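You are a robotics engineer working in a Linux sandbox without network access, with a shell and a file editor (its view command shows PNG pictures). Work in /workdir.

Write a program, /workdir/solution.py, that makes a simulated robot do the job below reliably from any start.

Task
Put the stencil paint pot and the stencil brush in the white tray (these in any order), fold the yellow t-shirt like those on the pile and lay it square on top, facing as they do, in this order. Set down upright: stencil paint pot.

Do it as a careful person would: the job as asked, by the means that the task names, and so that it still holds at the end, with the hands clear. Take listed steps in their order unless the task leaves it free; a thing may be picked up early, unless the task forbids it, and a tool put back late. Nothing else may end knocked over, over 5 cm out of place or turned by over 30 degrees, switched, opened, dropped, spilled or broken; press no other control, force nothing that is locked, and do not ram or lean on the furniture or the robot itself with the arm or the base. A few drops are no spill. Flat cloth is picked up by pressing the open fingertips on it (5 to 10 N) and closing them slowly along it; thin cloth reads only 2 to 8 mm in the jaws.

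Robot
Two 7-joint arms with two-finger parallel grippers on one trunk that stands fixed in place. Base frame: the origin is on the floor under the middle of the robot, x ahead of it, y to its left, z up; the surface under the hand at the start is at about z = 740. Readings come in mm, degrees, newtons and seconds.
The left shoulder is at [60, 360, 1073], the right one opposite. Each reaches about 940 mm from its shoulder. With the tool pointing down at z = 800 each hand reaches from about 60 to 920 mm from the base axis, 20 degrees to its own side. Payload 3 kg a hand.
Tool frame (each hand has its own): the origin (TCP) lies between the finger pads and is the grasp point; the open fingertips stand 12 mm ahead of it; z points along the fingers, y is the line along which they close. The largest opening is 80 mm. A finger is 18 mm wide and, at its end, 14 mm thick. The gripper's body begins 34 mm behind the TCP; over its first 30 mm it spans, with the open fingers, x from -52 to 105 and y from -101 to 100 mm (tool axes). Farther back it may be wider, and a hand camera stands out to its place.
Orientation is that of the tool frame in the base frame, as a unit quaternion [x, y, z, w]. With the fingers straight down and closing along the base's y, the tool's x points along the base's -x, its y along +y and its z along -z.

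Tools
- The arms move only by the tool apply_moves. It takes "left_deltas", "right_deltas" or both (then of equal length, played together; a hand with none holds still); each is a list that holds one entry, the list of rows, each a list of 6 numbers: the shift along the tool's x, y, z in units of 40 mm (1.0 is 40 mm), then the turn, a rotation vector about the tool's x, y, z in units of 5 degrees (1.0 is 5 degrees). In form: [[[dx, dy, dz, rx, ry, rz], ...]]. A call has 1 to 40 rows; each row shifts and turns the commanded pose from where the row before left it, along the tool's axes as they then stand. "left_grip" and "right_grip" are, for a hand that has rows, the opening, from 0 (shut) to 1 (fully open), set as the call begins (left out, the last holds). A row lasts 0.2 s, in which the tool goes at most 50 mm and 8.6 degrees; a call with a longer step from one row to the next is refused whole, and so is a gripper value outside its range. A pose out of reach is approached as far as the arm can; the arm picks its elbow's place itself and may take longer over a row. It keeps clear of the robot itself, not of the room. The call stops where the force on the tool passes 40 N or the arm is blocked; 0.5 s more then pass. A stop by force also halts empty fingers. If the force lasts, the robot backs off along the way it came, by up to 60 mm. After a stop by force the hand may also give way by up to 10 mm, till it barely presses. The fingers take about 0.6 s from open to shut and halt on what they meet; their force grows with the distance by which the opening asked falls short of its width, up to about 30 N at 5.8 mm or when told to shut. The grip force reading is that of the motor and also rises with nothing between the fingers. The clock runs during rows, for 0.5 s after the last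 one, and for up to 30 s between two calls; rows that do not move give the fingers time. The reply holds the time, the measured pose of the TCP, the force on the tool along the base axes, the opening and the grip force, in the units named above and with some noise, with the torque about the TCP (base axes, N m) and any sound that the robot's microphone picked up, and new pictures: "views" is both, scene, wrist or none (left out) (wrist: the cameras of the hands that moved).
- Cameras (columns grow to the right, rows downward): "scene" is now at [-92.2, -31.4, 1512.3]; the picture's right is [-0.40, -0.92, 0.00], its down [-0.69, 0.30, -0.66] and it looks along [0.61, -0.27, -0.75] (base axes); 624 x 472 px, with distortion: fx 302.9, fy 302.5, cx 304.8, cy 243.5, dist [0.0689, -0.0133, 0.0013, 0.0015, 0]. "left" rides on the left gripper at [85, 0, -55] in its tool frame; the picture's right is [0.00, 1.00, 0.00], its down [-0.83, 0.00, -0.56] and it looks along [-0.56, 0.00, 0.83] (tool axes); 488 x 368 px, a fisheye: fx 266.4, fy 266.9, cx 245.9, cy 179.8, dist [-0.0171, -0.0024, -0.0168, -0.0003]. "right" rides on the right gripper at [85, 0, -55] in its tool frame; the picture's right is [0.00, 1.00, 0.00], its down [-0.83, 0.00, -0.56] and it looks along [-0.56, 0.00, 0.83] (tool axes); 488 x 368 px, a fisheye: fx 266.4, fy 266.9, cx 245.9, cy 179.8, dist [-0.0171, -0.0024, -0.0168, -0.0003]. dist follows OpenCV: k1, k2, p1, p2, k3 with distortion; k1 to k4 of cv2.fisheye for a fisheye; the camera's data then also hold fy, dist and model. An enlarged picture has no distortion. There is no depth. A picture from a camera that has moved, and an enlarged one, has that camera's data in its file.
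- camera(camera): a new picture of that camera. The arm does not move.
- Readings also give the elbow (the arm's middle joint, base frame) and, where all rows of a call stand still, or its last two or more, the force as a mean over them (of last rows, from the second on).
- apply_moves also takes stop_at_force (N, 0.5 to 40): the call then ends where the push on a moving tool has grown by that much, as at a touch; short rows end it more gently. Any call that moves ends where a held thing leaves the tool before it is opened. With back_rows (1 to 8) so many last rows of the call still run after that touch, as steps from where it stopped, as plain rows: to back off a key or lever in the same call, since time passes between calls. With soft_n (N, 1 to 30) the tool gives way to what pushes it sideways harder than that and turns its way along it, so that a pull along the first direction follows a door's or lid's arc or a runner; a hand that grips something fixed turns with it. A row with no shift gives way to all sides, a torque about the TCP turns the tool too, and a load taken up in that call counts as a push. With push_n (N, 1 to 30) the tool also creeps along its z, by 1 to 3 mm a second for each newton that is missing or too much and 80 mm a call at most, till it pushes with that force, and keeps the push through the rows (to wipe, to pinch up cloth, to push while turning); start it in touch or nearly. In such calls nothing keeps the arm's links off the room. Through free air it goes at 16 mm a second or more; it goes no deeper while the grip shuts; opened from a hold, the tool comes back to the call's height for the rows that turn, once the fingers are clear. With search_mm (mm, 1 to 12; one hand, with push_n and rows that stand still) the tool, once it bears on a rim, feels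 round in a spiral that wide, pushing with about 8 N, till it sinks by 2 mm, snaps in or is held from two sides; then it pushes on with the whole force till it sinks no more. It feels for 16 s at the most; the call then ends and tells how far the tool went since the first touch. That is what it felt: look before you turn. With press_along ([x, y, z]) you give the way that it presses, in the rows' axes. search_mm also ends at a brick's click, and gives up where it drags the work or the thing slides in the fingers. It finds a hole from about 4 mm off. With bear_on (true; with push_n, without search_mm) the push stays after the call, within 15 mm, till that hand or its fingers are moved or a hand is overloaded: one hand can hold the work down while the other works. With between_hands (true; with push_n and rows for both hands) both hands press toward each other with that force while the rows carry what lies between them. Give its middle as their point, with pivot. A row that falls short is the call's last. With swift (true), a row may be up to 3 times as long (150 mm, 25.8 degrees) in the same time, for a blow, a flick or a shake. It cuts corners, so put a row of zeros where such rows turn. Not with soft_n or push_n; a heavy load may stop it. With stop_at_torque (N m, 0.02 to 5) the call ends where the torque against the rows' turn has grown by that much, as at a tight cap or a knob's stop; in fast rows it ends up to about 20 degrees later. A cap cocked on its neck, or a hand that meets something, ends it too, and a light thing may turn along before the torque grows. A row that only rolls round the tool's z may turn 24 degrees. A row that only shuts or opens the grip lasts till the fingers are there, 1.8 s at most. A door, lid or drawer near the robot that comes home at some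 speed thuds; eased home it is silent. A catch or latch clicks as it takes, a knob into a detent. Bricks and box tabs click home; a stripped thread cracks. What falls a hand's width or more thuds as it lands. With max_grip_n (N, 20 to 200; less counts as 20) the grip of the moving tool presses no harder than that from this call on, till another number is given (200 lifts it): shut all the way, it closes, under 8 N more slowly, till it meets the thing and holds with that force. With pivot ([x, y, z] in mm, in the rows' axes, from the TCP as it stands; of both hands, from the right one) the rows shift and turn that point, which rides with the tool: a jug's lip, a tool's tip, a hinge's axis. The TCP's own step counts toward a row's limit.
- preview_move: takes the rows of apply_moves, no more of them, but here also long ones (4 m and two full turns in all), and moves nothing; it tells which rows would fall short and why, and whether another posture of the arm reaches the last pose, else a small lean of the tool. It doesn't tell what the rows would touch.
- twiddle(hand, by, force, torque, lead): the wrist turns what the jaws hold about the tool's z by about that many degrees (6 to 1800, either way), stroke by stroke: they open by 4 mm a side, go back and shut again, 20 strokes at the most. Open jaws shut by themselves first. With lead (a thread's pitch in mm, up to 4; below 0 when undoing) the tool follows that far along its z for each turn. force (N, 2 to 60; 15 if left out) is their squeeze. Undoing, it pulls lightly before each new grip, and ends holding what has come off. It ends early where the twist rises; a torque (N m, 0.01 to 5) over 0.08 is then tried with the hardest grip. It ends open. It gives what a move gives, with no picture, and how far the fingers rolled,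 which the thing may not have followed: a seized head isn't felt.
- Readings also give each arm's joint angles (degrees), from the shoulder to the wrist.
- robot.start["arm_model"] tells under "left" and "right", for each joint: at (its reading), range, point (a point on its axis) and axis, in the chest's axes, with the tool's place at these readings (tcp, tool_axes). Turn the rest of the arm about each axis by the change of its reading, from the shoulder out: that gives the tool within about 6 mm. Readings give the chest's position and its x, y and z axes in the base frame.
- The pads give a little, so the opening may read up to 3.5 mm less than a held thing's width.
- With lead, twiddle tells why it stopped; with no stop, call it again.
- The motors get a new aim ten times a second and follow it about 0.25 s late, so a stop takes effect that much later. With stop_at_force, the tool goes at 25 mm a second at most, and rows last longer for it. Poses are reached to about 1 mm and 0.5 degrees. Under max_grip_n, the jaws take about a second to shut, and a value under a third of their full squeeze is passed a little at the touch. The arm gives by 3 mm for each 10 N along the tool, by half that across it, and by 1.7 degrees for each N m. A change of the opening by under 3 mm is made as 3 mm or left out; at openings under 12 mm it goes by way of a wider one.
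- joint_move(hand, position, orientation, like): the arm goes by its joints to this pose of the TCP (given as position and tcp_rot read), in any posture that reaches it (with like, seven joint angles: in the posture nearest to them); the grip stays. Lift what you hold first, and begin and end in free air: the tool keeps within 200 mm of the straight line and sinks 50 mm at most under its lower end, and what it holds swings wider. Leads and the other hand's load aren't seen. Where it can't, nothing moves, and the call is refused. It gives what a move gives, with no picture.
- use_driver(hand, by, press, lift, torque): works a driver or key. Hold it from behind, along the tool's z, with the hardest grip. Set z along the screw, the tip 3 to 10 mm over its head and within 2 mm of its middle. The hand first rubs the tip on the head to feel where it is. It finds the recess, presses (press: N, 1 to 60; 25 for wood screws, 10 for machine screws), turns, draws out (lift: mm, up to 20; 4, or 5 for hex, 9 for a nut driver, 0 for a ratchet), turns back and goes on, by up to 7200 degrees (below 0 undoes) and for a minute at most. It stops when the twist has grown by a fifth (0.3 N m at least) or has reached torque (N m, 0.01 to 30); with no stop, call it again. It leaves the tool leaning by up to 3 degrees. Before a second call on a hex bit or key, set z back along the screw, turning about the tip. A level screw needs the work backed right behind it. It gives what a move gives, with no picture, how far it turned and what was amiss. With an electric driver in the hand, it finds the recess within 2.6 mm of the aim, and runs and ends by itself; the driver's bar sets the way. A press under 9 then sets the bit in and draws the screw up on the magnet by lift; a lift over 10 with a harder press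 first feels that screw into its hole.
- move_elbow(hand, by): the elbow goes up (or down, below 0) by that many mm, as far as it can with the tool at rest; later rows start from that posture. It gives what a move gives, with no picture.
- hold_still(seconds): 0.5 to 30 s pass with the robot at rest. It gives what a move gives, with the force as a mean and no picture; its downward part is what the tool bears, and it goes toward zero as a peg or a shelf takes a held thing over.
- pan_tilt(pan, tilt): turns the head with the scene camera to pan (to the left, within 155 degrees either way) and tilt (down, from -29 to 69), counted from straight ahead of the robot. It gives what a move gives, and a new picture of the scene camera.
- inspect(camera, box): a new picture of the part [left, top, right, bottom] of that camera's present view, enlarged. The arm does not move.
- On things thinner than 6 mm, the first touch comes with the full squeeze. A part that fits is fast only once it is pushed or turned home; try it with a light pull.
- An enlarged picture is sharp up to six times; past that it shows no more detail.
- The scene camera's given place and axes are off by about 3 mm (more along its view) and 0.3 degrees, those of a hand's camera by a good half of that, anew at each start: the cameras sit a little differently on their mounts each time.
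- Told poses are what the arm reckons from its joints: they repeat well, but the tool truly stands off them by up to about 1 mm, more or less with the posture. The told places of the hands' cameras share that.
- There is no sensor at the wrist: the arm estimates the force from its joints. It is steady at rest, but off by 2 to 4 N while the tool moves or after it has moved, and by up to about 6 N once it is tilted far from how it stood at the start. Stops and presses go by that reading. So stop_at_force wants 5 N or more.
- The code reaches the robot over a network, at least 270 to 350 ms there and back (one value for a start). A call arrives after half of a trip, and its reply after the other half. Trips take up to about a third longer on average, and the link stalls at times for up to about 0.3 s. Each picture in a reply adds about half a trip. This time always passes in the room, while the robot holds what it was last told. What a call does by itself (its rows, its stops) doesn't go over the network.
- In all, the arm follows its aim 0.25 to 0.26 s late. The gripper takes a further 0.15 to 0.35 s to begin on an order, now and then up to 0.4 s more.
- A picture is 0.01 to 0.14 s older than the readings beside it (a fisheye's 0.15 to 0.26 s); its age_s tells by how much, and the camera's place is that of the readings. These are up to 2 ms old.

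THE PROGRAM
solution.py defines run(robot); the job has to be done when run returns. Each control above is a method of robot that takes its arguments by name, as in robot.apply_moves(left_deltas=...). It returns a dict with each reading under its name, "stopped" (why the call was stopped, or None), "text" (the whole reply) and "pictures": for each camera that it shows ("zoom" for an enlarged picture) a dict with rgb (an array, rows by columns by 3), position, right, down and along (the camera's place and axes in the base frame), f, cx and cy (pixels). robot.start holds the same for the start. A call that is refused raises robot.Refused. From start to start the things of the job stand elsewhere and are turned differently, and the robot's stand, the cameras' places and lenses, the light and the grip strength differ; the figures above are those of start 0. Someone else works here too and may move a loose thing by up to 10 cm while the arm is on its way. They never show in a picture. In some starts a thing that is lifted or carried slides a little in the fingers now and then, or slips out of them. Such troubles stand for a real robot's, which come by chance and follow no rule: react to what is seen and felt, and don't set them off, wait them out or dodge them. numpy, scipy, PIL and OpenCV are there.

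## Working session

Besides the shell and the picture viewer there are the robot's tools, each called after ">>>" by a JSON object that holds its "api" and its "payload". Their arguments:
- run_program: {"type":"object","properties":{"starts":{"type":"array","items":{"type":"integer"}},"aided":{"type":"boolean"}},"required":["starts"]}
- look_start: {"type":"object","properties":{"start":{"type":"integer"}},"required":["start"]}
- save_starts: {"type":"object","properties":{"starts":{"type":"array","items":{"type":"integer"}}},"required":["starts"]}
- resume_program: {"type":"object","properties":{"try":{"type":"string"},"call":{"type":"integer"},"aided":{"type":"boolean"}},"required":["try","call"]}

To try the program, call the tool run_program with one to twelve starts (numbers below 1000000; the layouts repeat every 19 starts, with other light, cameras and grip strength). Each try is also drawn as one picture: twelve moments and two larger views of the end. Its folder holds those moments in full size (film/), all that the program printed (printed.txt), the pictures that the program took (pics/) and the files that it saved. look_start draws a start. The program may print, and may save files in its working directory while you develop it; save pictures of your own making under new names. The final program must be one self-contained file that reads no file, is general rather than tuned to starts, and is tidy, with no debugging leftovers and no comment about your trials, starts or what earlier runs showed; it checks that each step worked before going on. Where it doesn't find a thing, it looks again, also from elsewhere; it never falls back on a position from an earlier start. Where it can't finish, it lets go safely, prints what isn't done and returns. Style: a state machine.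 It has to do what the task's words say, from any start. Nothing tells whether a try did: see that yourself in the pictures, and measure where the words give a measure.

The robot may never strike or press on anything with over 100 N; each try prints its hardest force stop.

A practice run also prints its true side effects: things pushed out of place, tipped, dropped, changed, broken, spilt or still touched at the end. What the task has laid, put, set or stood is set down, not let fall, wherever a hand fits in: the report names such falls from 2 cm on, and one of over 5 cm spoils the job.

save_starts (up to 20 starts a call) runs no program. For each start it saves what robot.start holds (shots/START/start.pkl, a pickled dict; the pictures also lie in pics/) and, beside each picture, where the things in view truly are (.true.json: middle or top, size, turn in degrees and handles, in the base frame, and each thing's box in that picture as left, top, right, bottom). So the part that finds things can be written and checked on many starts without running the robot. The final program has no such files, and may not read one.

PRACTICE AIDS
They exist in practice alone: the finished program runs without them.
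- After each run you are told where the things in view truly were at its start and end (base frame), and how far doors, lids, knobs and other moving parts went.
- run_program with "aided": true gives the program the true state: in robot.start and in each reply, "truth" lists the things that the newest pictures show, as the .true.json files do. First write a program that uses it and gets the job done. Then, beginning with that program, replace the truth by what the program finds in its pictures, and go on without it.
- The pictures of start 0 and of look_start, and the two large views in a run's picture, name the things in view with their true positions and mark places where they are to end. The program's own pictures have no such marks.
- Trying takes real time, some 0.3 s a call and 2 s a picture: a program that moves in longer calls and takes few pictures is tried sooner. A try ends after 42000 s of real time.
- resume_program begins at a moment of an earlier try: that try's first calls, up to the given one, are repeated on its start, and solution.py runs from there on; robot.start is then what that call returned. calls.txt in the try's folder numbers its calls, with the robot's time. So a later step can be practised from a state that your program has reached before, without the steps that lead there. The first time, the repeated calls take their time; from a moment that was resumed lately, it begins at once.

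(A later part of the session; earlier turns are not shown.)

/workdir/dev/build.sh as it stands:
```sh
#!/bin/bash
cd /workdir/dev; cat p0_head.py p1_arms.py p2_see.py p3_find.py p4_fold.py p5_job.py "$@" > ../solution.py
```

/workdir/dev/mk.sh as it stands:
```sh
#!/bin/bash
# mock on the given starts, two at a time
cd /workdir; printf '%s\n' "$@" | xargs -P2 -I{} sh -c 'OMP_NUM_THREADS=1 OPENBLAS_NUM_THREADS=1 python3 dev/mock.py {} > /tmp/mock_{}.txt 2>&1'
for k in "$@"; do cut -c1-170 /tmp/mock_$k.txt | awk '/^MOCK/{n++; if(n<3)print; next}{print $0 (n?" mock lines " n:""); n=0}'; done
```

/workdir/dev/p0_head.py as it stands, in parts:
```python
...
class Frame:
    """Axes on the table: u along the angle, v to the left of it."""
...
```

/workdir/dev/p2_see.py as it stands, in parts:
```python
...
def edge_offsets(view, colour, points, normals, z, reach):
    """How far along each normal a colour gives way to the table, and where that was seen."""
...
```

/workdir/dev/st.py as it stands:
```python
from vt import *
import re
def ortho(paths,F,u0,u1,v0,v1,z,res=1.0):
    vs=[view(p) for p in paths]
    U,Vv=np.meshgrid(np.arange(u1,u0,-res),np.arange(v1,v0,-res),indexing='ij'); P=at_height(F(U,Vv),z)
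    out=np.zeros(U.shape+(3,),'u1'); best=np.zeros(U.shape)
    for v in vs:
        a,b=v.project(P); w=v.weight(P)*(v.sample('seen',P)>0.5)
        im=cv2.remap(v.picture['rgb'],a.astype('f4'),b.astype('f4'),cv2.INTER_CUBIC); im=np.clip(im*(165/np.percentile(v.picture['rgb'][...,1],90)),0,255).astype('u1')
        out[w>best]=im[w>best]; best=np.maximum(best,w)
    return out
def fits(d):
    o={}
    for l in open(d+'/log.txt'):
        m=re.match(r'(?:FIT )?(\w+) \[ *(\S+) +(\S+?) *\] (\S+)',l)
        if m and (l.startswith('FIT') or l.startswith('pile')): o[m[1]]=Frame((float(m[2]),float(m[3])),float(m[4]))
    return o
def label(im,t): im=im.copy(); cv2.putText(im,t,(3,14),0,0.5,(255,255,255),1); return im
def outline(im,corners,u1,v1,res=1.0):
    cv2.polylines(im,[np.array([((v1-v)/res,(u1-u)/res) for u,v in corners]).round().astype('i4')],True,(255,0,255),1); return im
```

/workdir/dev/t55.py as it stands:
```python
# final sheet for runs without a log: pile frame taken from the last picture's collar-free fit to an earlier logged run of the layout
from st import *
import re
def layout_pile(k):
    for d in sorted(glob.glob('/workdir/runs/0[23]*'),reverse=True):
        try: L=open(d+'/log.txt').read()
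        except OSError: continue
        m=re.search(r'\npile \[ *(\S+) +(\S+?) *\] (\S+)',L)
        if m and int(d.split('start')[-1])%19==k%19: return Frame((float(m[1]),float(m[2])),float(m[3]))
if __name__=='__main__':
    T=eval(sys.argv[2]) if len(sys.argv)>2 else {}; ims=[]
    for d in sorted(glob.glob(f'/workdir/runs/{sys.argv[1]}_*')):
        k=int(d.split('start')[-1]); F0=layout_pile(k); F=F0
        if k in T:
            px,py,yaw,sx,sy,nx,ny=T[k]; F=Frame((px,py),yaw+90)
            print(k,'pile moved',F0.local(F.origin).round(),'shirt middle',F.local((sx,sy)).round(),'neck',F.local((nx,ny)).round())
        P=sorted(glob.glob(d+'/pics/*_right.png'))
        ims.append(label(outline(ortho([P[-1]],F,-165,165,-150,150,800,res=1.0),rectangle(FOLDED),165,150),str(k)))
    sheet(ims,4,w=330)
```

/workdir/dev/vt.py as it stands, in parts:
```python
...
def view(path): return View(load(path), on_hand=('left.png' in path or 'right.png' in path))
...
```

>>> {"api": "run_program", "payload": {"starts": [3,15,7,6,17,14,0,9], "aided": true}}

```text
start 3: the program ran to its end; ended at 86 s after 32 calls; force stops 0; side effects: none; picture: runs/035_start3/film.png
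truly, at the start (base frame, mm): stencil paint pot middle [471.0, 50.0, 766.0], turned -8.0 degrees; white tray inside top [819.0, 114.0, 744.0], turned -71.0 degrees; stencil brush middle [609.0, 90.0, 782.0], turned -15.0 degrees; yellow t-shirt middle [678.0, -316.0, 742.0], its own corners (two of the hem, then the upper outer ends) [[430.0, -176.0, 742.0], [466.0, -507.0, 742.0], [820.0, -554.0, 743.0], [764.0, -53.0, 743.0]], the middle of its top edge [880.0, -294.0, 742.0], 100% lying open; white tray middle [819.0, 114.0, 760.0], turned -71.0 degrees
truly, at the end (base frame, mm): stencil paint pot middle [803.0, 95.0, 770.0], turned -3.0 degrees; white tray inside top [818.0, 115.0, 744.0], turned -70.0 degrees; stencil brush middle [817.0, 141.0, 757.0], turned -53.0 degrees; yellow t-shirt middle [678.0, -316.0, 742.0], its own corners (two of the hem, then the upper outer ends) [[430.0, -176.0, 742.0], [466.0, -507.0, 742.0], [820.0, -554.0, 743.0], [764.0, -53.0, 743.0]], the middle of its top edge [880.0, -294.0, 742.0], 100% lying open; white tray middle [818.0, 115.0, 760.0], turned -70.0 degrees
Not done: fold the t-shirt; lay the t-shirt square on the pile

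start 15: the program ran to its end; ended at 86 s after 32 calls; force stops 0; side effects: none; picture: runs/035_start15/film.png
truly, at the start (base frame, mm): stencil paint pot middle [534.0, 64.0, 766.0], turned -176.0 degrees; white tray inside top [826.0, 153.0, 744.0], turned -79.0 degrees; stencil brush middle [494.0, 182.0, 782.0], turned -126.0 degrees; yellow t-shirt middle [729.0, -266.0, 742.0], its own corners (two of the hem, then the upper outer ends) [[520.0, -72.0, 742.0], [479.0, -402.0, 742.0], [812.0, -530.0, 743.0], [874.0, -30.0, 743.0]], the middle of its top edge [930.0, -291.0, 742.0], 100% lying open; white tray middle [826.0, 153.0, 760.0], turned -79.0 degrees
truly, at the end (base frame, mm): stencil paint pot middle [824.0, 136.0, 770.0], turned 141.0 degrees; white tray inside top [826.0, 153.0, 744.0], turned -79.0 degrees; stencil brush middle [822.0, 183.0, 757.0], turned 135.0 degrees; yellow t-shirt middle [729.0, -266.0, 742.0], its own corners (two of the hem, then the upper outer ends) [[520.0, -72.0, 742.0], [479.0, -402.0, 742.0], [812.0, -530.0, 743.0], [874.0, -30.0, 743.0]], the middle of its top edge [930.0, -291.0, 742.0], 100% lying open; white tray middle [826.0, 153.0, 760.0], turned -79.0 degrees; folded yellow t-shirt middle [688.0, -691.0, 771.0], turned -73.0 degrees; folded yellow t-shirt middle [698.0, -679.0, 750.0], turned -76.0 degrees
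Not done: fold the t-shirt; lay the t-shirt square on the pile

start 7: the program ran to its end; ended at 86 s after 32 calls; force stops 0; side effects: none; picture: runs/035_start7/film.png
truly, at the start (base frame, mm): stencil paint pot middle [657.0, 348.0, 766.0], turned 115.0 degrees; white tray inside top [799.0, 147.0, 744.0], turned 121.0 degrees; stencil brush middle [608.0, 134.0, 782.0], turned 122.0 degrees; yellow t-shirt middle [626.0, -244.0, 742.0], its own corners (two of the hem, then the upper outer ends) [[379.0, -102.0, 742.0], [413.0, -434.0, 742.0], [766.0, -483.0, 743.0], [714.0, 19.0, 743.0]], the middle of its top edge [828.0, -223.0, 742.0], 100% lying open; white tray middle [799.0, 147.0, 760.0], turned 121.0 degrees
truly, at the end (base frame, mm): stencil paint pot middle [819.0, 120.0, 770.0], turned 115.0 degrees; white tray inside top [799.0, 147.0, 744.0], turned 121.0 degrees; stencil brush middle [782.0, 164.0, 757.0], turned -74.0 degrees; yellow t-shirt middle [626.0, -244.0, 742.0], its own corners (two of the hem, then the upper outer ends) [[379.0, -102.0, 742.0], [413.0, -434.0, 742.0], [766.0, -483.0, 743.0], [714.0, 19.0, 743.0]], the middle of its top edge [828.0, -223.0, 742.0], 100% lying open; white tray middle [799.0, 147.0, 760.0], turned 121.0 degrees; folded yellow t-shirt middle [524.0, -647.0, 771.0], turned -83.0 degrees; folded yellow t-shirt middle [536.0, -638.0, 750.0], turned -86.0 degrees
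Not done: fold the t-shirt; lay the t-shirt square on the pile

start 6: the program ran to its end; ended at 95 s after 34 calls; force stops 0; side effects: none; picture: runs/035_start6/film.png
truly, at the start (base frame, mm): stencil paint pot middle [473.0, 173.0, 766.0], turned -66.0 degrees; white tray inside top [731.0, 85.0, 744.0], turned -172.0 degrees; stencil brush middle [592.0, 1.0, 782.0], turned 94.0 degrees; yellow t-shirt middle [687.0, -309.0, 742.0], its own corners (two of the hem, then the upper outer ends) [[444.0, -161.0, 742.0], [469.0, -493.0, 742.0], [821.0, -552.0, 743.0], [783.0, -49.0, 743.0]], the middle of its top edge [890.0, -294.0, 742.0], 100% lying open; white tray middle [731.0, 85.0, 760.0], turned -172.0 degrees
truly, at the end (base frame, mm): stencil paint pot middle [703.0, 81.0, 770.0], turned -78.0 degrees; white tray inside top [731.0, 85.0, 744.0], turned -172.0 degrees; stencil brush middle [755.0, 97.0, 757.0], turned -21.0 degrees; yellow t-shirt middle [687.0, -309.0, 742.0], its own corners (two of the hem, then the upper outer ends) [[444.0, -161.0, 742.0], [469.0, -493.0, 742.0], [821.0, -552.0, 743.0], [783.0, -49.0, 743.0]], the middle of its top edge [890.0, -294.0, 742.0], 100% lying open; white tray middle [731.0, 85.0, 760.0], turned -172.0 degrees
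Not done: fold the t-shirt; lay the t-shirt square on the pile

start 17: the program ran to its end; ended at 92 s after 36 calls; force stops 0; side effects: none; picture: runs/035_start17/film.png
truly, at the start (base frame, mm): stencil paint pot middle [592.0, 118.0, 766.0], turned -104.0 degrees; white tray inside top [744.0, 296.0, 744.0], turned 160.0 degrees; stencil brush middle [514.0, 212.0, 782.0], turned -119.0 degrees; yellow t-shirt middle [681.0, -260.0, 742.0], its own corners (two of the hem, then the upper outer ends) [[433.0, -120.0, 742.0], [469.0, -451.0, 742.0], [823.0, -498.0, 743.0], [767.0, 3.0, 743.0]], the middle of its top edge [883.0, -238.0, 742.0], 100% lying open; white tray middle [744.0, 296.0, 760.0], turned 160.0 degrees
truly, at the end (base frame, mm): stencil paint pot middle [776.0, 283.0, 770.0], turned -97.0 degrees; white tray inside top [744.0, 296.0, 744.0], turned 160.0 degrees; stencil brush middle [723.0, 311.0, 756.0], turned -171.0 degrees; yellow t-shirt middle [681.0, -260.0, 742.0], its own corners (two of the hem, then the upper outer ends) [[433.0, -120.0, 742.0], [469.0, -451.0, 742.0], [823.0, -498.0, 743.0], [767.0, 3.0, 743.0]], the middle of its top edge [883.0, -238.0, 742.0], 100% lying open; white tray middle [744.0, 296.0, 760.0], turned 160.0 degrees; folded yellow t-shirt middle [684.0, -656.0, 771.0], turned -72.0 degrees; folded yellow t-shirt middle [693.0, -646.0, 750.0], turned -75.0 degrees
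Not done: fold the t-shirt; lay the t-shirt square on the pile

start 14: the program ran to its end; ended at 86 s after 33 calls; force stops 0; side effects: none; picture: runs/035_start14/film.png
truly, at the start (base frame, mm): stencil paint pot middle [637.0, -23.0, 766.0], turned 65.0 degrees; white tray inside top [681.0, 295.0, 744.0], turned -145.0 degrees; stencil brush middle [486.0, -1.0, 782.0], turned 99.0 degrees; yellow t-shirt middle [672.0, -275.0, 742.0], its own corners (two of the hem, then the upper outer ends) [[417.0, -148.0, 742.0], [470.0, -476.0, 742.0], [826.0, -505.0, 743.0], [745.0, -7.0, 743.0]], the middle of its top edge [872.0, -242.0, 742.0], 100% lying open; white tray middle [681.0, 295.0, 760.0], turned -145.0 degrees
truly, at the end (base frame, mm): stencil paint pot middle [653.0, 273.0, 770.0], turned 62.0 degrees; white tray inside top [681.0, 295.0, 744.0], turned -145.0 degrees; stencil brush middle [688.0, 311.0, 757.0], turned 66.0 degrees; yellow t-shirt middle [672.0, -275.0, 742.0], its own corners (two of the hem, then the upper outer ends) [[417.0, -148.0, 742.0], [470.0, -476.0, 742.0], [826.0, -505.0, 743.0], [745.0, -7.0, 743.0]], the middle of its top edge [872.0, -242.0, 742.0], 100% lying open; white tray middle [681.0, 295.0, 760.0], turned -145.0 degrees; folded yellow t-shirt middle [534.0, -635.0, 771.0], turned -62.0 degrees; folded yellow t-shirt middle [541.0, -631.0, 750.0], turned -65.0 degrees
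Not done: fold the t-shirt; lay the t-shirt square on the pile

start 0: the program ran to its end; ended at 86 s after 33 calls; force stops 0; side effects: none; picture: runs/035_start0/film.png
truly, at the start (base frame, mm): stencil paint pot middle [577.0, 27.0, 766.0], turned 112.0 degrees; white tray inside top [755.0, 33.0, 744.0], turned -117.0 degrees; stencil brush middle [429.0, -153.0, 782.0], turned -145.0 degrees; yellow t-shirt middle [659.0, -396.0, 742.0], its own corners (two of the hem, then the upper outer ends) [[423.0, -236.0, 742.0], [432.0, -569.0, 742.0], [781.0, -645.0, 743.0], [767.0, -140.0, 743.0]], the middle of its top edge [862.0, -390.0, 742.0], 100% lying open; white tray middle [755.0, 33.0, 760.0], turned -117.0 degrees
truly, at the end (base frame, mm): stencil paint pot middle [740.0, 4.0, 770.0], turned 104.0 degrees; white tray inside top [755.0, 33.0, 744.0], turned -117.0 degrees; stencil brush middle [765.0, 55.0, 757.0], turned -160.0 degrees; yellow t-shirt middle [659.0, -396.0, 742.0], its own corners (two of the hem, then the upper outer ends) [[423.0, -236.0, 742.0], [432.0, -569.0, 742.0], [781.0, -645.0, 743.0], [767.0, -140.0, 743.0]], the middle of its top edge [862.0, -390.0, 742.0], 100% lying open; white tray middle [755.0, 33.0, 760.0], turned -117.0 degrees
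Not done: fold the t-shirt; lay the t-shirt square on the pile

start 9: the program ran to its end; ended at 90 s after 34 calls; force stops 0; side effects: none; picture: runs/035_start9/film.png
truly, at the start (base frame, mm): stencil paint pot middle [481.0, 235.0, 766.0], turned -61.0 degrees; white tray inside top [711.0, 219.0, 744.0], turned -81.0 degrees; stencil brush middle [418.0, 282.0, 782.0], turned -26.0 degrees; yellow t-shirt middle [649.0, -182.0, 742.0], its own corners (two of the hem, then the upper outer ends) [[415.0, -19.0, 742.0], [420.0, -351.0, 742.0], [767.0, -432.0, 743.0], [759.0, 72.0, 743.0]], the middle of its top edge [852.0, -179.0, 742.0], 100% lying open; white tray middle [711.0, 219.0, 760.0], turned -81.0 degrees
truly, at the end (base frame, mm): stencil paint pot middle [719.0, 189.0, 770.0], turned -57.0 degrees; white tray inside top [711.0, 219.0, 744.0], turned -81.0 degrees; stencil brush middle [705.0, 240.0, 757.0], turned 78.0 degrees; yellow t-shirt middle [649.0, -182.0, 742.0], its own corners (two of the hem, then the upper outer ends) [[415.0, -19.0, 742.0], [420.0, -351.0, 742.0], [767.0, -432.0, 743.0], [759.0, 72.0, 743.0]], the middle of its top edge [852.0, -179.0, 742.0], 100% lying open; white tray middle [711.0, 219.0, 760.0], turned -81.0 degrees; folded yellow t-shirt middle [693.0, -669.0, 771.0], turned -56.0 degrees; folded yellow t-shirt middle [697.0, -664.0, 750.0], turned -58.0 degrees
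Not done: fold the t-shirt; lay the t-shirt square on the pile
```

```bash
cd /workdir/dev; grep -h "^END" ../runs/035_*/log.txt | grep -v tray | awk '{printf "%s ", $NF}'; echo; ./build.sh; cp ../solution.py old/solution_036.py; diff old/solution_032.py ../solution.py; awk 'length>120' ../solution.py | wc -l; python3 -m pyflakes ../solution.py 2>&1 | head; ./mk.sh 344 345 349 353; grep -n -i -E "truth|open\(|log\(|start [0-9]|trial" ../solution.py
```

```text
91 0 91 0 91 0 91 0 91 0 91 0 91 0 91 0 
17a18
> FINGER_WIDTH = 18.0
706c707
<     return np.minimum(room_for(hand, (18, opening + 30), z - 12, xy, obstacles),
---
>     return np.minimum(room_for(hand, (FINGER_WIDTH, opening + 30), z - 12, xy, obstacles),
732c733
<     z = held.hold - held.floor + TRAY_FLOOR
---
>     z = held.hold - held.floor + TRAY_FLOOR + 4      # the hand's body may just touch what it passes over
735c736,738
<     liking = 0.1 * (spots - tray.origin) @ side - 0.3 * np.maximum(arms.radius('left', spots) - 785, 0)
---
>     liking = 0.1 * (spots - tray.origin) @ side - np.maximum(arms.radius('left', spots) - 797, 0)
>     if held.item is POT:                                    # at one end, it leaves room for a brush that lies
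>         liking += 0.2 * tray.local(spots)[:, 0] * np.sign(tray.u @ side)
820c823
< TOW_END = -101.0                 # where the hand lets go, from the middle of the pile
---
> TOW_END = -98.0                  # where the hand lets go, from the middle of the pile
919c922,923
<         self.lift = 0.0                          # how much higher the shirt is drawn, once the pile has slid
---
>         self.slid = 0.0                          # how far the top of the pile has been drawn along
>         self.lift = 0.0                          # how much higher the shirt is drawn for that
1414a1419,1421
>     def top_of_pile(self):
>         return self.pile.moved(-self.slid, 0)
> 
1419c1426
<         to_end = length(frame.origin - self.pile(TOW_END, 0))
---
>         to_end = length(frame.origin - self.top_of_pile()(TOW_END, 0))
1451c1458
<         slid = pile_slide(self.tow_along(self.tow_way[:1]), self.pile)
---
>         slid = pile_slide(self.tow_along(self.tow_way[:1]), self.top_of_pile())
1453c1460,1461
<             self.pile, self.lift = self.pile.moved(-slid, 0), min(self.lift + 40, 75)
---
>             self.slid += slid
>             self.lift = min(self.lift + 40, 75) if self.slid > 12 else 0.0
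1461,1462c1469,1470
<         arms, at = self.arms, self.at_edge
<         end = Frame(self.pile(TOW_END, 0), self.tow_start.angle + wrap(self.pile.angle - self.tow_start.angle) - 180)
---
>         arms, at, pile = self.arms, self.at_edge, self.top_of_pile()
>         end = Frame(pile(TOW_END, 0), self.tow_start.angle + wrap(pile.angle - self.tow_start.angle) - 180)
1472c1480
<         arms, pile = self.arms, self.pile
---
>         arms, pile = self.arms, self.top_of_pile()
1482c1490,1493
<         view = self.look_down('right', self.pile.origin, 1050, grip=OPEN)
---
>         view = self.look_down('right', self.top_of_pile().origin, 1050, grip=OPEN)
>         self.slid += pile_slide(view, self.top_of_pile())
>         if self.slid > 18:
>             return self.push_back
1486a1498,1510
> 
>     def push_back(self):
>         """Push the top of the pile, with the shirt on it, by its lower edge back to where it lay."""
>         arms, edge = self.arms, self.pile.moved(-FOLDED[0] / 2 - FINGER_WIDTH / 2, 0)
> 
>         def at(u, dz=0):
>             return dict(right=pose(edge(u, 0), PILE_TOP + dz, edge.angle))
> 
>         arms.move(at(-self.slid - 15, 90), at(-self.slid - 15), grip=OPEN, step=30)
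>         arms.move(at(0), step=6)
>         self.slid = 0.0
>         arms.move(at(-20, 5), at(-20, 120), step=25)
>         return self.check_pile
0
python3.13: No module named pyflakes
Stopping: the t-shirt does not lie square on the pile
Not done: lay the t-shirt square on the pile
start 344 calls 106 t 216 elbow y (382, 67, 1399) z (1093, 84, 'right')
Stopping: the t-shirt does not lie square on the pile
Not done: lay the t-shirt square on the pile
start 345 calls 104 t 218 elbow y (371, 65, 1399) z (1077, 82, 'right')
Stopping: the t-shirt does not lie square on the pile
Not done: lay the t-shirt square on the pile
start 349 calls 101 t 207 elbow y (410, 62, 1396) z (1103, 9, 'left')
Stopping: the t-shirt does not lie square on the pile
Not done: lay the t-shirt square on the pile
start 353 calls 105 t 214 elbow y (390, 66, 1398) z (1116, 35, 'right')
298:        rgb = np.log(cv2.GaussianBlur(picture['rgb'].astype('f4'), (0, 0), 0.7) + 4)
```

```bash
cd /workdir/dev; ./mk.sh 348 356 357 358 359 | grep -v -E "^Not done: lay|does not lie square"; cmp ../solution.py old/solution_036.py && echo same
```

```text
start 348 calls 107 t 227 elbow y (387, 66, 1398) z (1077, 85, 'right')
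start 356 calls 106 t 221 elbow y (373, 67, 1399) z (1127, 35, 'right')
start 357 calls 103 t 215 elbow y (387, 66, 1398) z (1099, 82, 'right')
start 358 calls 105 t 217 elbow y (395, 60, 1397) z (1084, 84, 'right')
start 359 calls 106 t 219 elbow y (387, 67, 1398) z (1102, 84, 'right')
same
```

>>> {"api": "run_program", "payload": {"starts": [344,345,346,347,348,349,350,351,352,353,354,355]}}

```text
start 344: the program ran to its end; ended at 258 s after 100 calls; force stops 0; side effects: none; picture: runs/036_start344/film.png
truly, at the start (base frame, mm): stencil paint pot middle [426.0, 58.0, 766.0], turned -70.0 degrees; white tray inside top [802.0, 237.0, 744.0], turned -57.0 degrees; stencil brush middle [573.0, 248.0, 782.0], turned -64.0 degrees; yellow t-shirt middle [731.0, -197.0, 742.0], its own corners (two of the hem, then the upper outer ends) [[465.0, -95.0, 742.0], [550.0, -417.0, 742.0], [906.0, -412.0, 743.0], [777.0, 76.0, 743.0]], the middle of its top edge [927.0, -145.0, 742.0], 100% lying open; white tray middle [802.0, 237.0, 760.0], turned -57.0 degrees
truly, at the end (base frame, mm): stencil paint pot middle [824.0, 211.0, 770.0], turned -70.0 degrees; white tray inside top [802.0, 237.0, 744.0], turned -57.0 degrees; stencil brush middle [806.0, 289.0, 786.0], turned -61.0 degrees; yellow t-shirt middle [610.0, -668.0, 793.0], its own corners (two of the hem, then the upper outer ends) [[715.0, -660.0, 784.0], [682.0, -733.0, 792.0], [647.0, -646.0, 790.0], [631.0, -745.0, 801.0]], the middle of its top edge [723.0, -708.0, 777.0], 29% lying open; folded yellow t-shirt middle [609.0, -667.0, 771.0], turned -104.0 degrees; folded yellow t-shirt middle [620.0, -667.0, 750.0], turned -107.0 degrees; white tray middle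 [802.0, 237.0, 760.0], turned -57.0 degrees
Done.

start 345: the program ran to its end; ended at 263 s after 102 calls; force stops 0; side effects: none; picture: runs/036_start345/film.png
truly, at the start (base frame, mm): stencil paint pot middle [471.0, 50.0, 766.0], turned -8.0 degrees; white tray inside top [819.0, 114.0, 744.0], turned -71.0 degrees; stencil brush middle [609.0, 90.0, 782.0], turned -15.0 degrees; yellow t-shirt middle [678.0, -316.0, 742.0], its own corners (two of the hem, then the upper outer ends) [[430.0, -176.0, 742.0], [466.0, -507.0, 742.0], [820.0, -555.0, 743.0], [764.0, -53.0, 743.0]], the middle of its top edge [880.0, -294.0, 742.0], 100% lying open; white tray middle [819.0, 114.0, 760.0], turned -71.0 degrees
truly, at the end (base frame, mm): stencil paint pot middle [802.0, 93.0, 770.0], turned -4.0 degrees; white tray inside top [819.0, 114.0, 744.0], turned -71.0 degrees; stencil brush middle [840.0, 161.0, 786.0], turned -21.0 degrees; yellow t-shirt middle [771.0, -734.0, 793.0], its own corners (two of the hem, then the upper outer ends) [[861.0, -694.0, 787.0], [860.0, -779.0, 788.0], [797.0, -679.0, 790.0], [811.0, -801.0, 798.0]], the middle of its top edge [896.0, -742.0, 782.0], 28% lying open; folded yellow t-shirt middle [780.0, -737.0, 771.0], turned -93.0 degrees; folded yellow t-shirt middle [791.0, -736.0, 750.0], turned -95.0 degrees
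Done.

start 346: the program ran to its end; ended at 249 s after 100 calls; force stops 0; side effects: none; picture: runs/036_start346/film.png
truly, at the start (base frame, mm): stencil paint pot middle [642.0, 60.0, 766.0], turned -145.0 degrees; white tray inside top [805.0, 196.0, 744.0], turned -98.0 degrees; stencil brush middle [578.0, 274.0, 782.0], turned -46.0 degrees; yellow t-shirt middle [657.0, -246.0, 742.0], its own corners (two of the hem, then the upper outer ends) [[425.0, -80.0, 742.0], [426.0, -413.0, 742.0], [772.0, -498.0, 743.0], [771.0, 7.0, 743.0]], the middle of its top edge [860.0, -245.0, 742.0], 100% lying open
truly, at the end (base frame, mm): stencil paint pot middle [805.0, 163.0, 770.0], turned -145.0 degrees; white tray inside top [805.0, 196.0, 744.0], turned -98.0 degrees; stencil brush middle [838.0, 233.0, 786.0], turned -49.0 degrees; yellow t-shirt middle [678.0, -730.0, 795.0], its own corners (two of the hem, then the upper outer ends) [[733.0, -642.0, 795.0], [783.0, -715.0, 790.0], [676.0, -696.0, 803.0], [737.0, -762.0, 796.0]], the middle of its top edge [765.0, -664.0, 783.0], 27% lying open; folded yellow t-shirt middle [687.0, -726.0, 771.0], turned -61.0 degrees; folded yellow t-shirt middle [697.0, -721.0, 750.0], turned -66.0 degrees; white tray middle [805.0, 196.0, 760.0], turned -98.0 degrees
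Done.

start 347: the program ran to its end; ended at 246 s after 100 calls; force stops 0; side effects: none; picture: runs/036_start347/film.png
truly, at the start (base frame, mm): stencil paint pot middle [559.0, 22.0, 766.0], turned 111.0 degrees; white tray inside top [725.0, 159.0, 744.0], turned -73.0 degrees; stencil brush middle [583.0, 368.0, 782.0], turned -22.0 degrees; yellow t-shirt middle [788.0, -217.0, 742.0], its own corners (two of the hem, then the upper outer ends) [[534.0, -88.0, 742.0], [585.0, -417.0, 742.0], [940.0, -448.0, 743.0], [862.0, 50.0, 743.0]], the middle of its top edge [989.0, -186.0, 742.0], 100% lying open; white tray middle [725.0, 159.0, 760.0], turned -73.0 degrees; folded yellow t-shirt middle [624.0, -537.0, 771.0], turned -100.0 degrees; folded yellow t-shirt middle [634.0, -539.0, 750.0], turned -103.0 degrees
truly, at the end (base frame, mm): stencil paint pot middle [736.0, 125.0, 770.0], turned 113.0 degrees; white tray inside top [725.0, 159.0, 744.0], turned -73.0 degrees; stencil brush middle [746.0, 206.0, 786.0], turned -24.0 degrees; yellow t-shirt middle [618.0, -539.0, 793.0], its own corners (two of the hem, then the upper outer ends) [[729.0, -527.0, 789.0], [701.0, -607.0, 789.0], [647.0, -499.0, 793.0], [637.0, -609.0, 799.0]], the middle of its top edge [729.0, -567.0, 783.0], 28% lying open; folded yellow t-shirt middle [623.0, -537.0, 771.0], turned -100.0 degrees; folded yellow t-shirt middle [634.0, -539.0, 750.0], turned -103.0 degrees; white tray middle [725.0, 159.0, 760.0], turned -73.0 degrees
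Done.

start 348: the program ran to its end; ended at 264 s after 104 calls; force stops 0; side effects: none; picture: runs/036_start348/film.png
truly, at the start (base frame, mm): stencil paint pot middle [473.0, 173.0, 766.0], turned -66.0 degrees; white tray inside top [731.0, 84.0, 744.0], turned -172.0 degrees; stencil brush middle [592.0, 1.0, 782.0], turned 94.0 degrees; yellow t-shirt middle [687.0, -310.0, 742.0], its own corners (two of the hem, then the upper outer ends) [[444.0, -161.0, 742.0], [469.0, -493.0, 742.0], [820.0, -553.0, 743.0], [783.0, -49.0, 743.0]], the middle of its top edge [889.0, -294.0, 742.0], 100% lying open; white tray middle [731.0, 84.0, 760.0], turned -172.0 degrees
truly, at the end (base frame, mm): stencil paint pot middle [704.0, 81.0, 770.0], turned -64.0 degrees; white tray inside top [731.0, 84.0, 744.0], turned -172.0 degrees; stencil brush middle [767.0, 120.0, 786.0], turned 90.0 degrees; yellow t-shirt middle [726.0, -766.0, 792.0], its own corners (two of the hem, then the upper outer ends) [[828.0, -731.0, 787.0], [800.0, -834.0, 788.0], [760.0, -732.0, 789.0], [758.0, -835.0, 799.0]], the middle of its top edge [841.0, -791.0, 783.0], 29% lying open; folded yellow t-shirt middle [728.0, -769.0, 771.0], turned -103.0 degrees; folded yellow t-shirt middle [739.0, -770.0, 750.0], turned -106.0 degrees; white tray middle [731.0, 84.0, 760.0], turned -172.0 degrees
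Done.

start 349: the program ran to its end; ended at 243 s after 97 calls; force stops 0; side effects: none; picture: runs/036_start349/film.png
truly, at the start (base frame, mm): stencil paint pot middle [657.0, 348.0, 766.0], turned 115.0 degrees; white tray inside top [799.0, 147.0, 744.0], turned 121.0 degrees; stencil brush middle [608.0, 134.0, 782.0], turned 122.0 degrees; yellow t-shirt middle [626.0, -244.0, 742.0], its own corners (two of the hem, then the upper outer ends) [[379.0, -102.0, 742.0], [413.0, -434.0, 742.0], [766.0, -483.0, 743.0], [714.0, 19.0, 743.0]], the middle of its top edge [828.0, -223.0, 742.0], 100% lying open; white tray middle [799.0, 147.0, 760.0], turned 121.0 degrees
truly, at the end (base frame, mm): stencil paint pot middle [821.0, 123.0, 770.0], turned 115.0 degrees; white tray inside top [799.0, 147.0, 744.0], turned 121.0 degrees; stencil brush middle [806.0, 199.0, 786.0], turned 128.0 degrees; yellow t-shirt middle [516.0, -649.0, 793.0], its own corners (two of the hem, then the upper outer ends) [[610.0, -610.0, 791.0], [620.0, -677.0, 792.0], [530.0, -605.0, 790.0], [562.0, -709.0, 800.0]], the middle of its top edge [632.0, -633.0, 783.0], 27% lying open; folded yellow t-shirt middle [524.0, -647.0, 771.0], turned -83.0 degrees; folded yellow t-shirt middle [536.0, -638.0, 750.0], turned -86.0 degrees; white tray middle [799.0, 147.0, 760.0], turned 121.0 degrees
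Done.

start 350: the program ran to its end; ended at 252 s after 100 calls; force stops 0; side effects: none; picture: runs/036_start350/film.png
truly, at the start (base frame, mm): stencil paint pot middle [432.0, -70.0, 766.0], turned -68.0 degrees; white tray inside top [739.0, 61.0, 744.0], turned -83.0 degrees; stencil brush middle [530.0, 246.0, 782.0], turned 38.0 degrees; yellow t-shirt middle [743.0, -323.0, 742.0], its own corners (two of the hem, then the upper outer ends) [[504.0, -168.0, 742.0], [520.0, -501.0, 742.0], [870.0, -570.0, 743.0], [846.0, -66.0, 743.0]], the middle of its top edge [946.0, -314.0, 742.0], 100% lying open; white tray middle [739.0, 61.0, 760.0], turned -83.0 degrees
truly, at the end (base frame, mm): stencil paint pot middle [746.0, 27.0, 770.0], turned -73.0 degrees; white tray inside top [739.0, 61.0, 744.0], turned -83.0 degrees; stencil brush middle [762.0, 104.0, 786.0], turned 43.0 degrees; yellow t-shirt middle [615.0, -689.0, 793.0], its own corners (two of the hem, then the upper outer ends) [[697.0, -674.0, 791.0], [691.0, -741.0, 791.0], [647.0, -657.0, 790.0], [657.0, -753.0, 802.0]], the middle of its top edge [730.0, -704.0, 774.0], 28% lying open; folded yellow t-shirt middle [609.0, -686.0, 771.0], turned -95.0 degrees; folded yellow t-shirt middle [626.0, -690.0, 750.0], turned -98.0 degrees
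Done.

start 351: the program ran to its end; ended at 288 s after 113 calls; force stops 0; side effects: none; picture: runs/036_start351/film.png
truly, at the start (base frame, mm): stencil paint pot middle [481.0, 235.0, 766.0], turned -61.0 degrees; white tray inside top [711.0, 219.0, 744.0], turned -81.0 degrees; stencil brush middle [418.0, 282.0, 782.0], turned -26.0 degrees; yellow t-shirt middle [649.0, -182.0, 742.0], its own corners (two of the hem, then the upper outer ends) [[415.0, -19.0, 742.0], [420.0, -351.0, 742.0], [767.0, -432.0, 743.0], [759.0, 72.0, 743.0]], the middle of its top edge [852.0, -179.0, 742.0], 100% lying open; white tray middle [711.0, 219.0, 760.0], turned -81.0 degrees
truly, at the end (base frame, mm): stencil paint pot middle [719.0, 189.0, 770.0], turned 64.0 degrees; white tray inside top [711.0, 219.0, 744.0], turned -81.0 degrees; stencil brush middle [737.0, 260.0, 786.0], turned -31.0 degrees; yellow t-shirt middle [682.0, -675.0, 792.0], its own corners (two of the hem, then the upper outer ends) [[737.0, -579.0, 786.0], [803.0, -657.0, 793.0], [670.0, -628.0, 790.0], [749.0, -704.0, 799.0]], the middle of its top edge [776.0, -610.0, 783.0], 29% lying open; folded yellow t-shirt middle [693.0, -669.0, 771.0], turned -56.0 degrees; folded yellow t-shirt middle [697.0, -664.0, 750.0], turned -58.0 degrees; white tray middle [711.0, 219.0, 760.0], turned -81.0 degrees
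Setback: the stencil brush met something on its way down
Done.

start 352: the program ran to its end; ended at 240 s after 95 calls; force stops 0; side effects: none; picture: runs/036_start352/film.png
truly, at the start (base frame, mm): stencil paint pot middle [502.0, 141.0, 766.0], turned -115.0 degrees; white tray inside top [725.0, 143.0, 744.0], turned -78.0 degrees; stencil brush middle [563.0, 131.0, 782.0], turned 163.0 degrees; yellow t-shirt middle [666.0, -267.0, 742.0], its own corners (two of the hem, then the upper outer ends) [[406.0, -150.0, 742.0], [473.0, -476.0, 742.0], [829.0, -491.0, 743.0], [726.0, 3.0, 743.0]], the middle of its top edge [865.0, -226.0, 742.0], 100% lying open; white tray middle [725.0, 143.0, 760.0], turned -78.0 degrees
truly, at the end (base frame, mm): stencil paint pot middle [710.0, 105.0, 770.0], turned -121.0 degrees; white tray inside top [725.0, 143.0, 744.0], turned -78.0 degrees; stencil brush middle [746.0, 190.0, 786.0], turned 169.0 degrees; yellow t-shirt middle [547.0, -657.0, 793.0], its own corners (two of the hem, then the upper outer ends) [[607.0, -582.0, 790.0], [643.0, -636.0, 788.0], [542.0, -619.0, 791.0], [614.0, -690.0, 798.0]], the middle of its top edge [649.0, -591.0, 783.0], 29% lying open; folded yellow t-shirt middle [554.0, -647.0, 771.0], turned -58.0 degrees; folded yellow t-shirt middle [559.0, -642.0, 750.0], turned -60.0 degrees; white tray middle [725.0, 143.0, 760.0], turned -78.0 degrees
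Done.

start 353: the program ran to its end; ended at 258 s after 102 calls; force stops 0; side effects: none; picture: runs/036_start353/film.png
truly, at the start (base frame, mm): stencil paint pot middle [639.0, 10.0, 766.0], turned 168.0 degrees; white tray inside top [767.0, 199.0, 744.0], turned -112.0 degrees; stencil brush middle [508.0, 241.0, 782.0], turned 101.0 degrees; yellow t-shirt middle [696.0, -222.0, 742.0], its own corners (two of the hem, then the upper outer ends) [[440.0, -97.0, 742.0], [496.0, -425.0, 742.0], [852.0, -451.0, 743.0], [767.0, 46.0, 743.0]], the middle of its top edge [896.0, -187.0, 742.0], 100% lying open; white tray middle [767.0, 199.0, 760.0], turned -112.0 degrees; folded yellow t-shirt middle [625.0, -636.0, 771.0], turned -76.0 degrees; folded yellow t-shirt middle [635.0, -624.0, 750.0], turned -79.0 degrees
truly, at the end (base frame, mm): stencil paint pot middle [756.0, 168.0, 770.0], turned 172.0 degrees; white tray inside top [767.0, 199.0, 744.0], turned -112.0 degrees; stencil brush middle [755.0, 248.0, 786.0], turned 103.0 degrees; yellow t-shirt middle [620.0, -642.0, 793.0], its own corners (two of the hem, then the upper outer ends) [[705.0, -589.0, 790.0], [722.0, -654.0, 789.0], [636.0, -613.0, 789.0], [675.0, -693.0, 798.0]], the middle of its top edge [732.0, -607.0, 783.0], 29% lying open; folded yellow t-shirt middle [625.0, -636.0, 771.0], turned -76.0 degrees; folded yellow t-shirt middle [635.0, -624.0, 750.0], turned -79.0 degrees; white tray middle [767.0, 199.0, 760.0], turned -112.0 degrees
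Done.

start 354: the program ran to its end; ended at 248 s after 99 calls; force stops 0; side effects: none; picture: runs/036_start354/film.png
truly, at the start (base frame, mm): stencil paint pot middle [455.0, 145.0, 766.0], turned 61.0 degrees; white tray inside top [719.0, 193.0, 744.0], turned -69.0 degrees; stencil brush middle [702.0, 20.0, 782.0], turned -135.0 degrees; yellow t-shirt middle [748.0, -288.0, 742.0], its own corners (two of the hem, then the upper outer ends) [[503.0, -142.0, 742.0], [531.0, -474.0, 742.0], [884.0, -530.0, 743.0], [841.0, -27.0, 743.0]], the middle of its top edge [950.0, -272.0, 742.0], 100% lying open; white tray middle [719.0, 193.0, 760.0], turned -69.0 degrees
truly, at the end (base frame, mm): stencil paint pot middle [734.0, 160.0, 770.0], turned 62.0 degrees; white tray inside top [719.0, 193.0, 744.0], turned -69.0 degrees; stencil brush middle [734.0, 241.0, 786.0], turned -137.0 degrees; yellow t-shirt middle [699.0, -669.0, 794.0], its own corners (two of the hem, then the upper outer ends) [[793.0, -626.0, 785.0], [797.0, -682.0, 793.0], [712.0, -621.0, 790.0], [753.0, -721.0, 798.0]], the middle of its top edge [813.0, -641.0, 783.0], 27% lying open; folded yellow t-shirt middle [707.0, -666.0, 771.0], turned -77.0 degrees; folded yellow t-shirt middle [718.0, -654.0, 750.0], turned -79.0 degrees; white tray middle [719.0, 193.0, 760.0], turned -69.0 degrees
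Done.

start 355: the program ran to its end; ended at 248 s after 100 calls; force stops 0; side effects: none; picture: runs/036_start355/film.png
truly, at the start (base frame, mm): stencil paint pot middle [520.0, 81.0, 766.0], turned -129.0 degrees; white tray inside top [683.0, 113.0, 744.0], turned -79.0 degrees; stencil brush middle [620.0, 295.0, 782.0], turned -145.0 degrees; yellow t-shirt middle [681.0, -292.0, 742.0], its own corners (two of the hem, then the upper outer ends) [[444.0, -133.0, 742.0], [455.0, -466.0, 742.0], [804.0, -540.0, 743.0], [787.0, -36.0, 743.0]], the middle of its top edge [884.0, -285.0, 742.0], 100% lying open; white tray middle [683.0, 113.0, 760.0], turned -79.0 degrees
truly, at the end (base frame, mm): stencil paint pot middle [689.0, 80.0, 770.0], turned -135.0 degrees; white tray inside top [683.0, 113.0, 744.0], turned -79.0 degrees; stencil brush middle [702.0, 157.0, 786.0], turned -146.0 degrees; yellow t-shirt middle [601.0, -719.0, 794.0], its own corners (two of the hem, then the upper outer ends) [[707.0, -726.0, 794.0], [677.0, -796.0, 788.0], [619.0, -699.0, 798.0], [607.0, -789.0, 806.0]], the middle of its top edge [706.0, -763.0, 783.0], 28% lying open; folded yellow t-shirt middle [607.0, -716.0, 771.0], turned -113.0 degrees; folded yellow t-shirt middle [616.0, -712.0, 750.0], turned -116.0 degrees; white tray middle [683.0, 113.0, 760.0], turned -79.0 degrees
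Done.
```

```bash
cd /workdir/dev; rm -f /tmp/m.png; python3 t55.py 036 "{344:(609,-667,-104,610,-668,723,-708),345:(780,-737,-93,771,-734,896,-742),346:(687,-726,-61,678,-730,765,-664),347:(623,-537,-100,618,-539,729,-567),348:(728,-769,-103,726,-766,841,-791),349:(524,-647,-83,516,-649,632,-633),350:(609,-686,-95,615,-689,730,-704),351:(693,-669,-56,682,-675,776,-610),352:(554,-647,-58,547,-657,649,-591),353:(625,-636,-76,620,-642,732,-607),354:(707,-666,-77,699,-669,813,-641),355:(607,-716,-113,601,-719,706,-763)}"; sed -n 1,45p ../runs/036_start351/calls.txt | cut -c1-150; ls ../runs/036_start351/pics | grep png | head -24 | tr '\n' ' '
```

```text
344 pile moved [-4. -4.] shirt middle [ 1. -1.] neck [121. -12.]
345 pile moved [-5. -7.] shirt middle [-9.  3.] neck [116.   1.]
346 pile moved [-2.  2.] shirt middle [-10.   1.] neck [98. 16.]
347 pile moved [ 1. -4.] shirt middle [-5. -3.] neck [110. -11.]
348 pile moved [-2. -4.] shirt middle [-3.  2.] neck [115.   4.]
349 pile moved [-1. -0.] shirt middle [-8. -1.] neck [109.   1.]
350 pile moved [-7. -1.] shirt middle [ 6. -2.] neck [122.  -7.]
351 pile moved [-3.  4.] shirt middle [-12.   1.] neck [102.   3.]
352 pile moved [-3.  3.] shirt middle [-11.  -5.] neck [110.  -3.]
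353 pile moved [-3.  1.] shirt middle [-6. -5.] neck [111.   2.]
354 pile moved [-3. -4.] shirt middle [-8. -1.] neck [109.   1.]
355 pile moved [-2. -4.] shirt middle [-4. -5.] neck [109.  -5.]
1 1.4 s pan_tilt
2 4.4 s apply_moves
3 12.7 s apply_moves
4 15.0 s apply_moves
5 16.5 s apply_moves
6 19.6 s apply_moves
7 21.8 s apply_moves
8 26.7 s apply_moves
9 29.4 s apply_moves
10 32.4 s apply_moves
11 33.9 s apply_moves
12 35.3 s apply_moves
13 37.0 s apply_moves
14 40.5 s apply_moves
15 42.5 s apply_moves
16 44.0 s apply_moves
17 46.9 s apply_moves
18 48.6 s apply_moves
19 52.3 s apply_moves
20 54.3 s apply_moves
21 55.8 s apply_moves
22 58.4 s apply_moves
23 59.7 s apply_moves
24 61.2 s apply_moves
25 64.1 s apply_moves
26 68.2 s apply_moves
27 70.3 s apply_moves
28 72.1 s apply_moves
29 75.0 s apply_moves
30 76.9 s apply_moves
31 79.0 s apply_moves
32 81.7 s apply_moves
33 84.5 s apply_moves
34 86.0 s apply_moves
35 87.3 s apply_moves
36 89.0 s apply_moves
37 92.4 s apply_moves
38 95.6 s apply_moves
39 99.2 s apply_moves
40 101.9 s apply_moves
41 103.6 s apply_moves
42 105.0 s apply_moves
43 107.1 s apply_moves
44 110.4 s apply_moves
45 118.5 s apply_moves
000_left.png 000_right.png 000_scene.png 001_scene.png 002_left.png 002_right.png 002_scene.png 003_left.png 005_left.png 010_left.png 017_left.png 018_left.png 020_left.png 025_left.png 033_left.png 033_right.png 033_scene.png 034_left.png 035_left.png 041_left.png 047_left.png 048_left.png 048_right.png 048_scene.png 
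```

View /tmp/m.png

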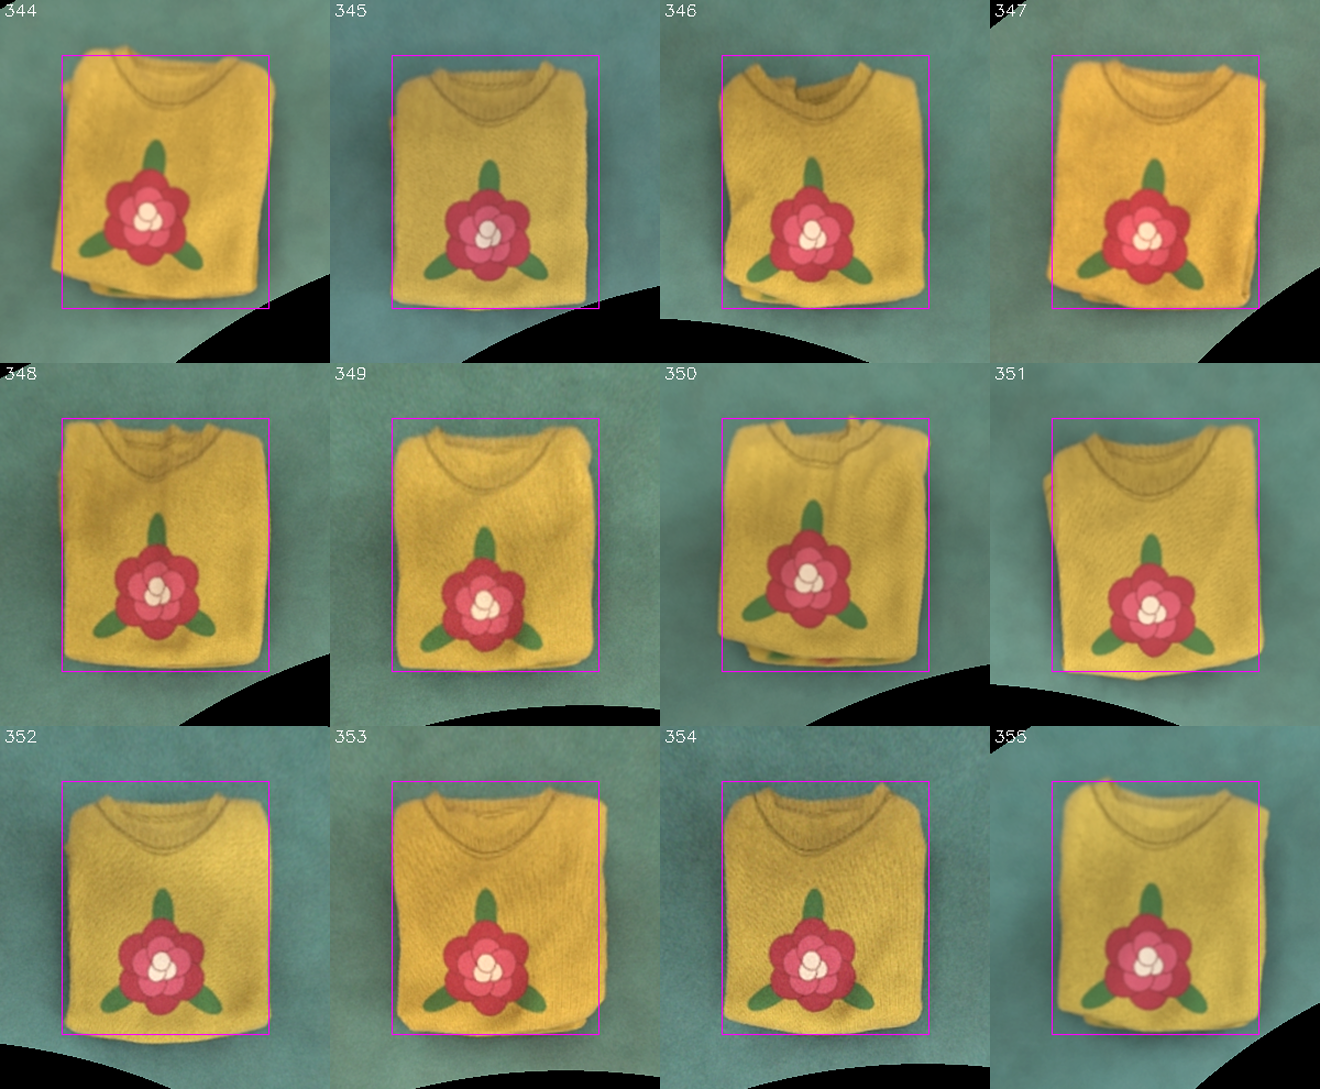

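```bash
cd /workdir/dev; cat > t59.py <<'E'
# outline of the finished stack in the true frame of the pile's top shirt; each side at about the height where it lies
from t55 import *
def extents(p,F):
    v=view(p); out=[]
    for name,pts,n,z in (('near',F(-114.5,np.linspace(-80,80,17)),-F.u,792),('far',F(114.5,np.linspace(-80,80,17)),F.u,786),('left',F(np.linspace(-90,90,19),94.5),F.v,792),('right',F(np.linspace(-90,90,19),-94.5),-F.v,792)):
        o,s=edge_offsets(v,'cloth',pts,np.tile(n,(len(pts),1)),z,45); o=o[s]
        out.append(f'{name} {np.median(o):4.0f} [{o.min():3.0f},{o.max():3.0f}]' if len(o) else name+' -')
    return '  '.join(out)
if __name__=='__main__':
    T=eval(sys.argv[2])
    for k,t in T.items():
        print(k,extents(sorted(glob.glob(f'/workdir/runs/{sys.argv[1]}_start{k}/pics/*_right.png'))[-1],Frame(t[:2],t[2]+90)))
E
python3 t59.py 036 "{344:(609,-667,-104),345:(780,-737,-93),346:(687,-726,-61),347:(623,-537,-100),348:(728,-769,-103),349:(524,-647,-83),350:(609,-686,-95),351:(693,-669,-56),352:(554,-647,-58),353:(625,-636,-76),354:(707,-666,-77),355:(607,-716,-113)}"
rm -f /tmp/m.png; python3 - <<'E'
from PIL import Image
P=[f'/workdir/runs/036_start351/pics/{n}_left.png' for n in ('017','018','020','025','033','034')]
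m=Image.new('RGB',(488*3,368*2))
for i,p in enumerate(P): m.paste(Image.open(p),(488*(i%3),368*(i//3)))
m.save('/tmp/m.png')
E
```

```text
344 near   -9 [-25, -7]  far    8 [  4, 19]  left    5 [-15, 13]  right   -2 [-10,  6]
345 near    0 [ -4,  3]  far   -3 [-11,  4]  left    2 [ -4,  5]  right  -10 [-12, -8]
346 near   -3 [-19,  1]  far   -8 [-19,  2]  left    0 [ -6,  4]  right   -2 [ -9, -1]
347 near    1 [-15,  3]  far   -3 [ -7,  5]  left    2 [ -7,  9]  right    3 [ -7,  6]
348 near   -3 [ -9, -1]  far    2 [ -5,  9]  left    3 [  1,  7]  right   -1 [ -6,  2]
349 near   -1 [-10,  1]  far   -5 [ -7,  3]  left   -1 [ -3,  1]  right   -3 [ -7, -1]
350 near   -5 [-26, -3]  far    5 [ -5, 11]  left    3 [-17,  7]  right   -2 [ -9,  0]
351 near    3 [-10,  8]  far  -10 [-15,  5]  left   -3 [ -8,  9]  right    3 [ -1,  8]
352 near    6 [ -3, 10]  far   -7 [-15, -1]  left   -4 [ -9, -2]  right    5 [  0,  6]
353 near    0 [ -6,  3]  far   -4 [ -7,  5]  left   -2 [ -4,  3]  right    8 [  0, 10]
354 near   -3 [-11,  1]  far   -3 [ -8,  8]  left   -1 [ -2,  2]  right   -3 [ -7,  0]
355 near   -3 [-18, -1]  far   -2 [ -6, 13]  left   -3 [ -6, -1]  right    6 [  2,  9]
```

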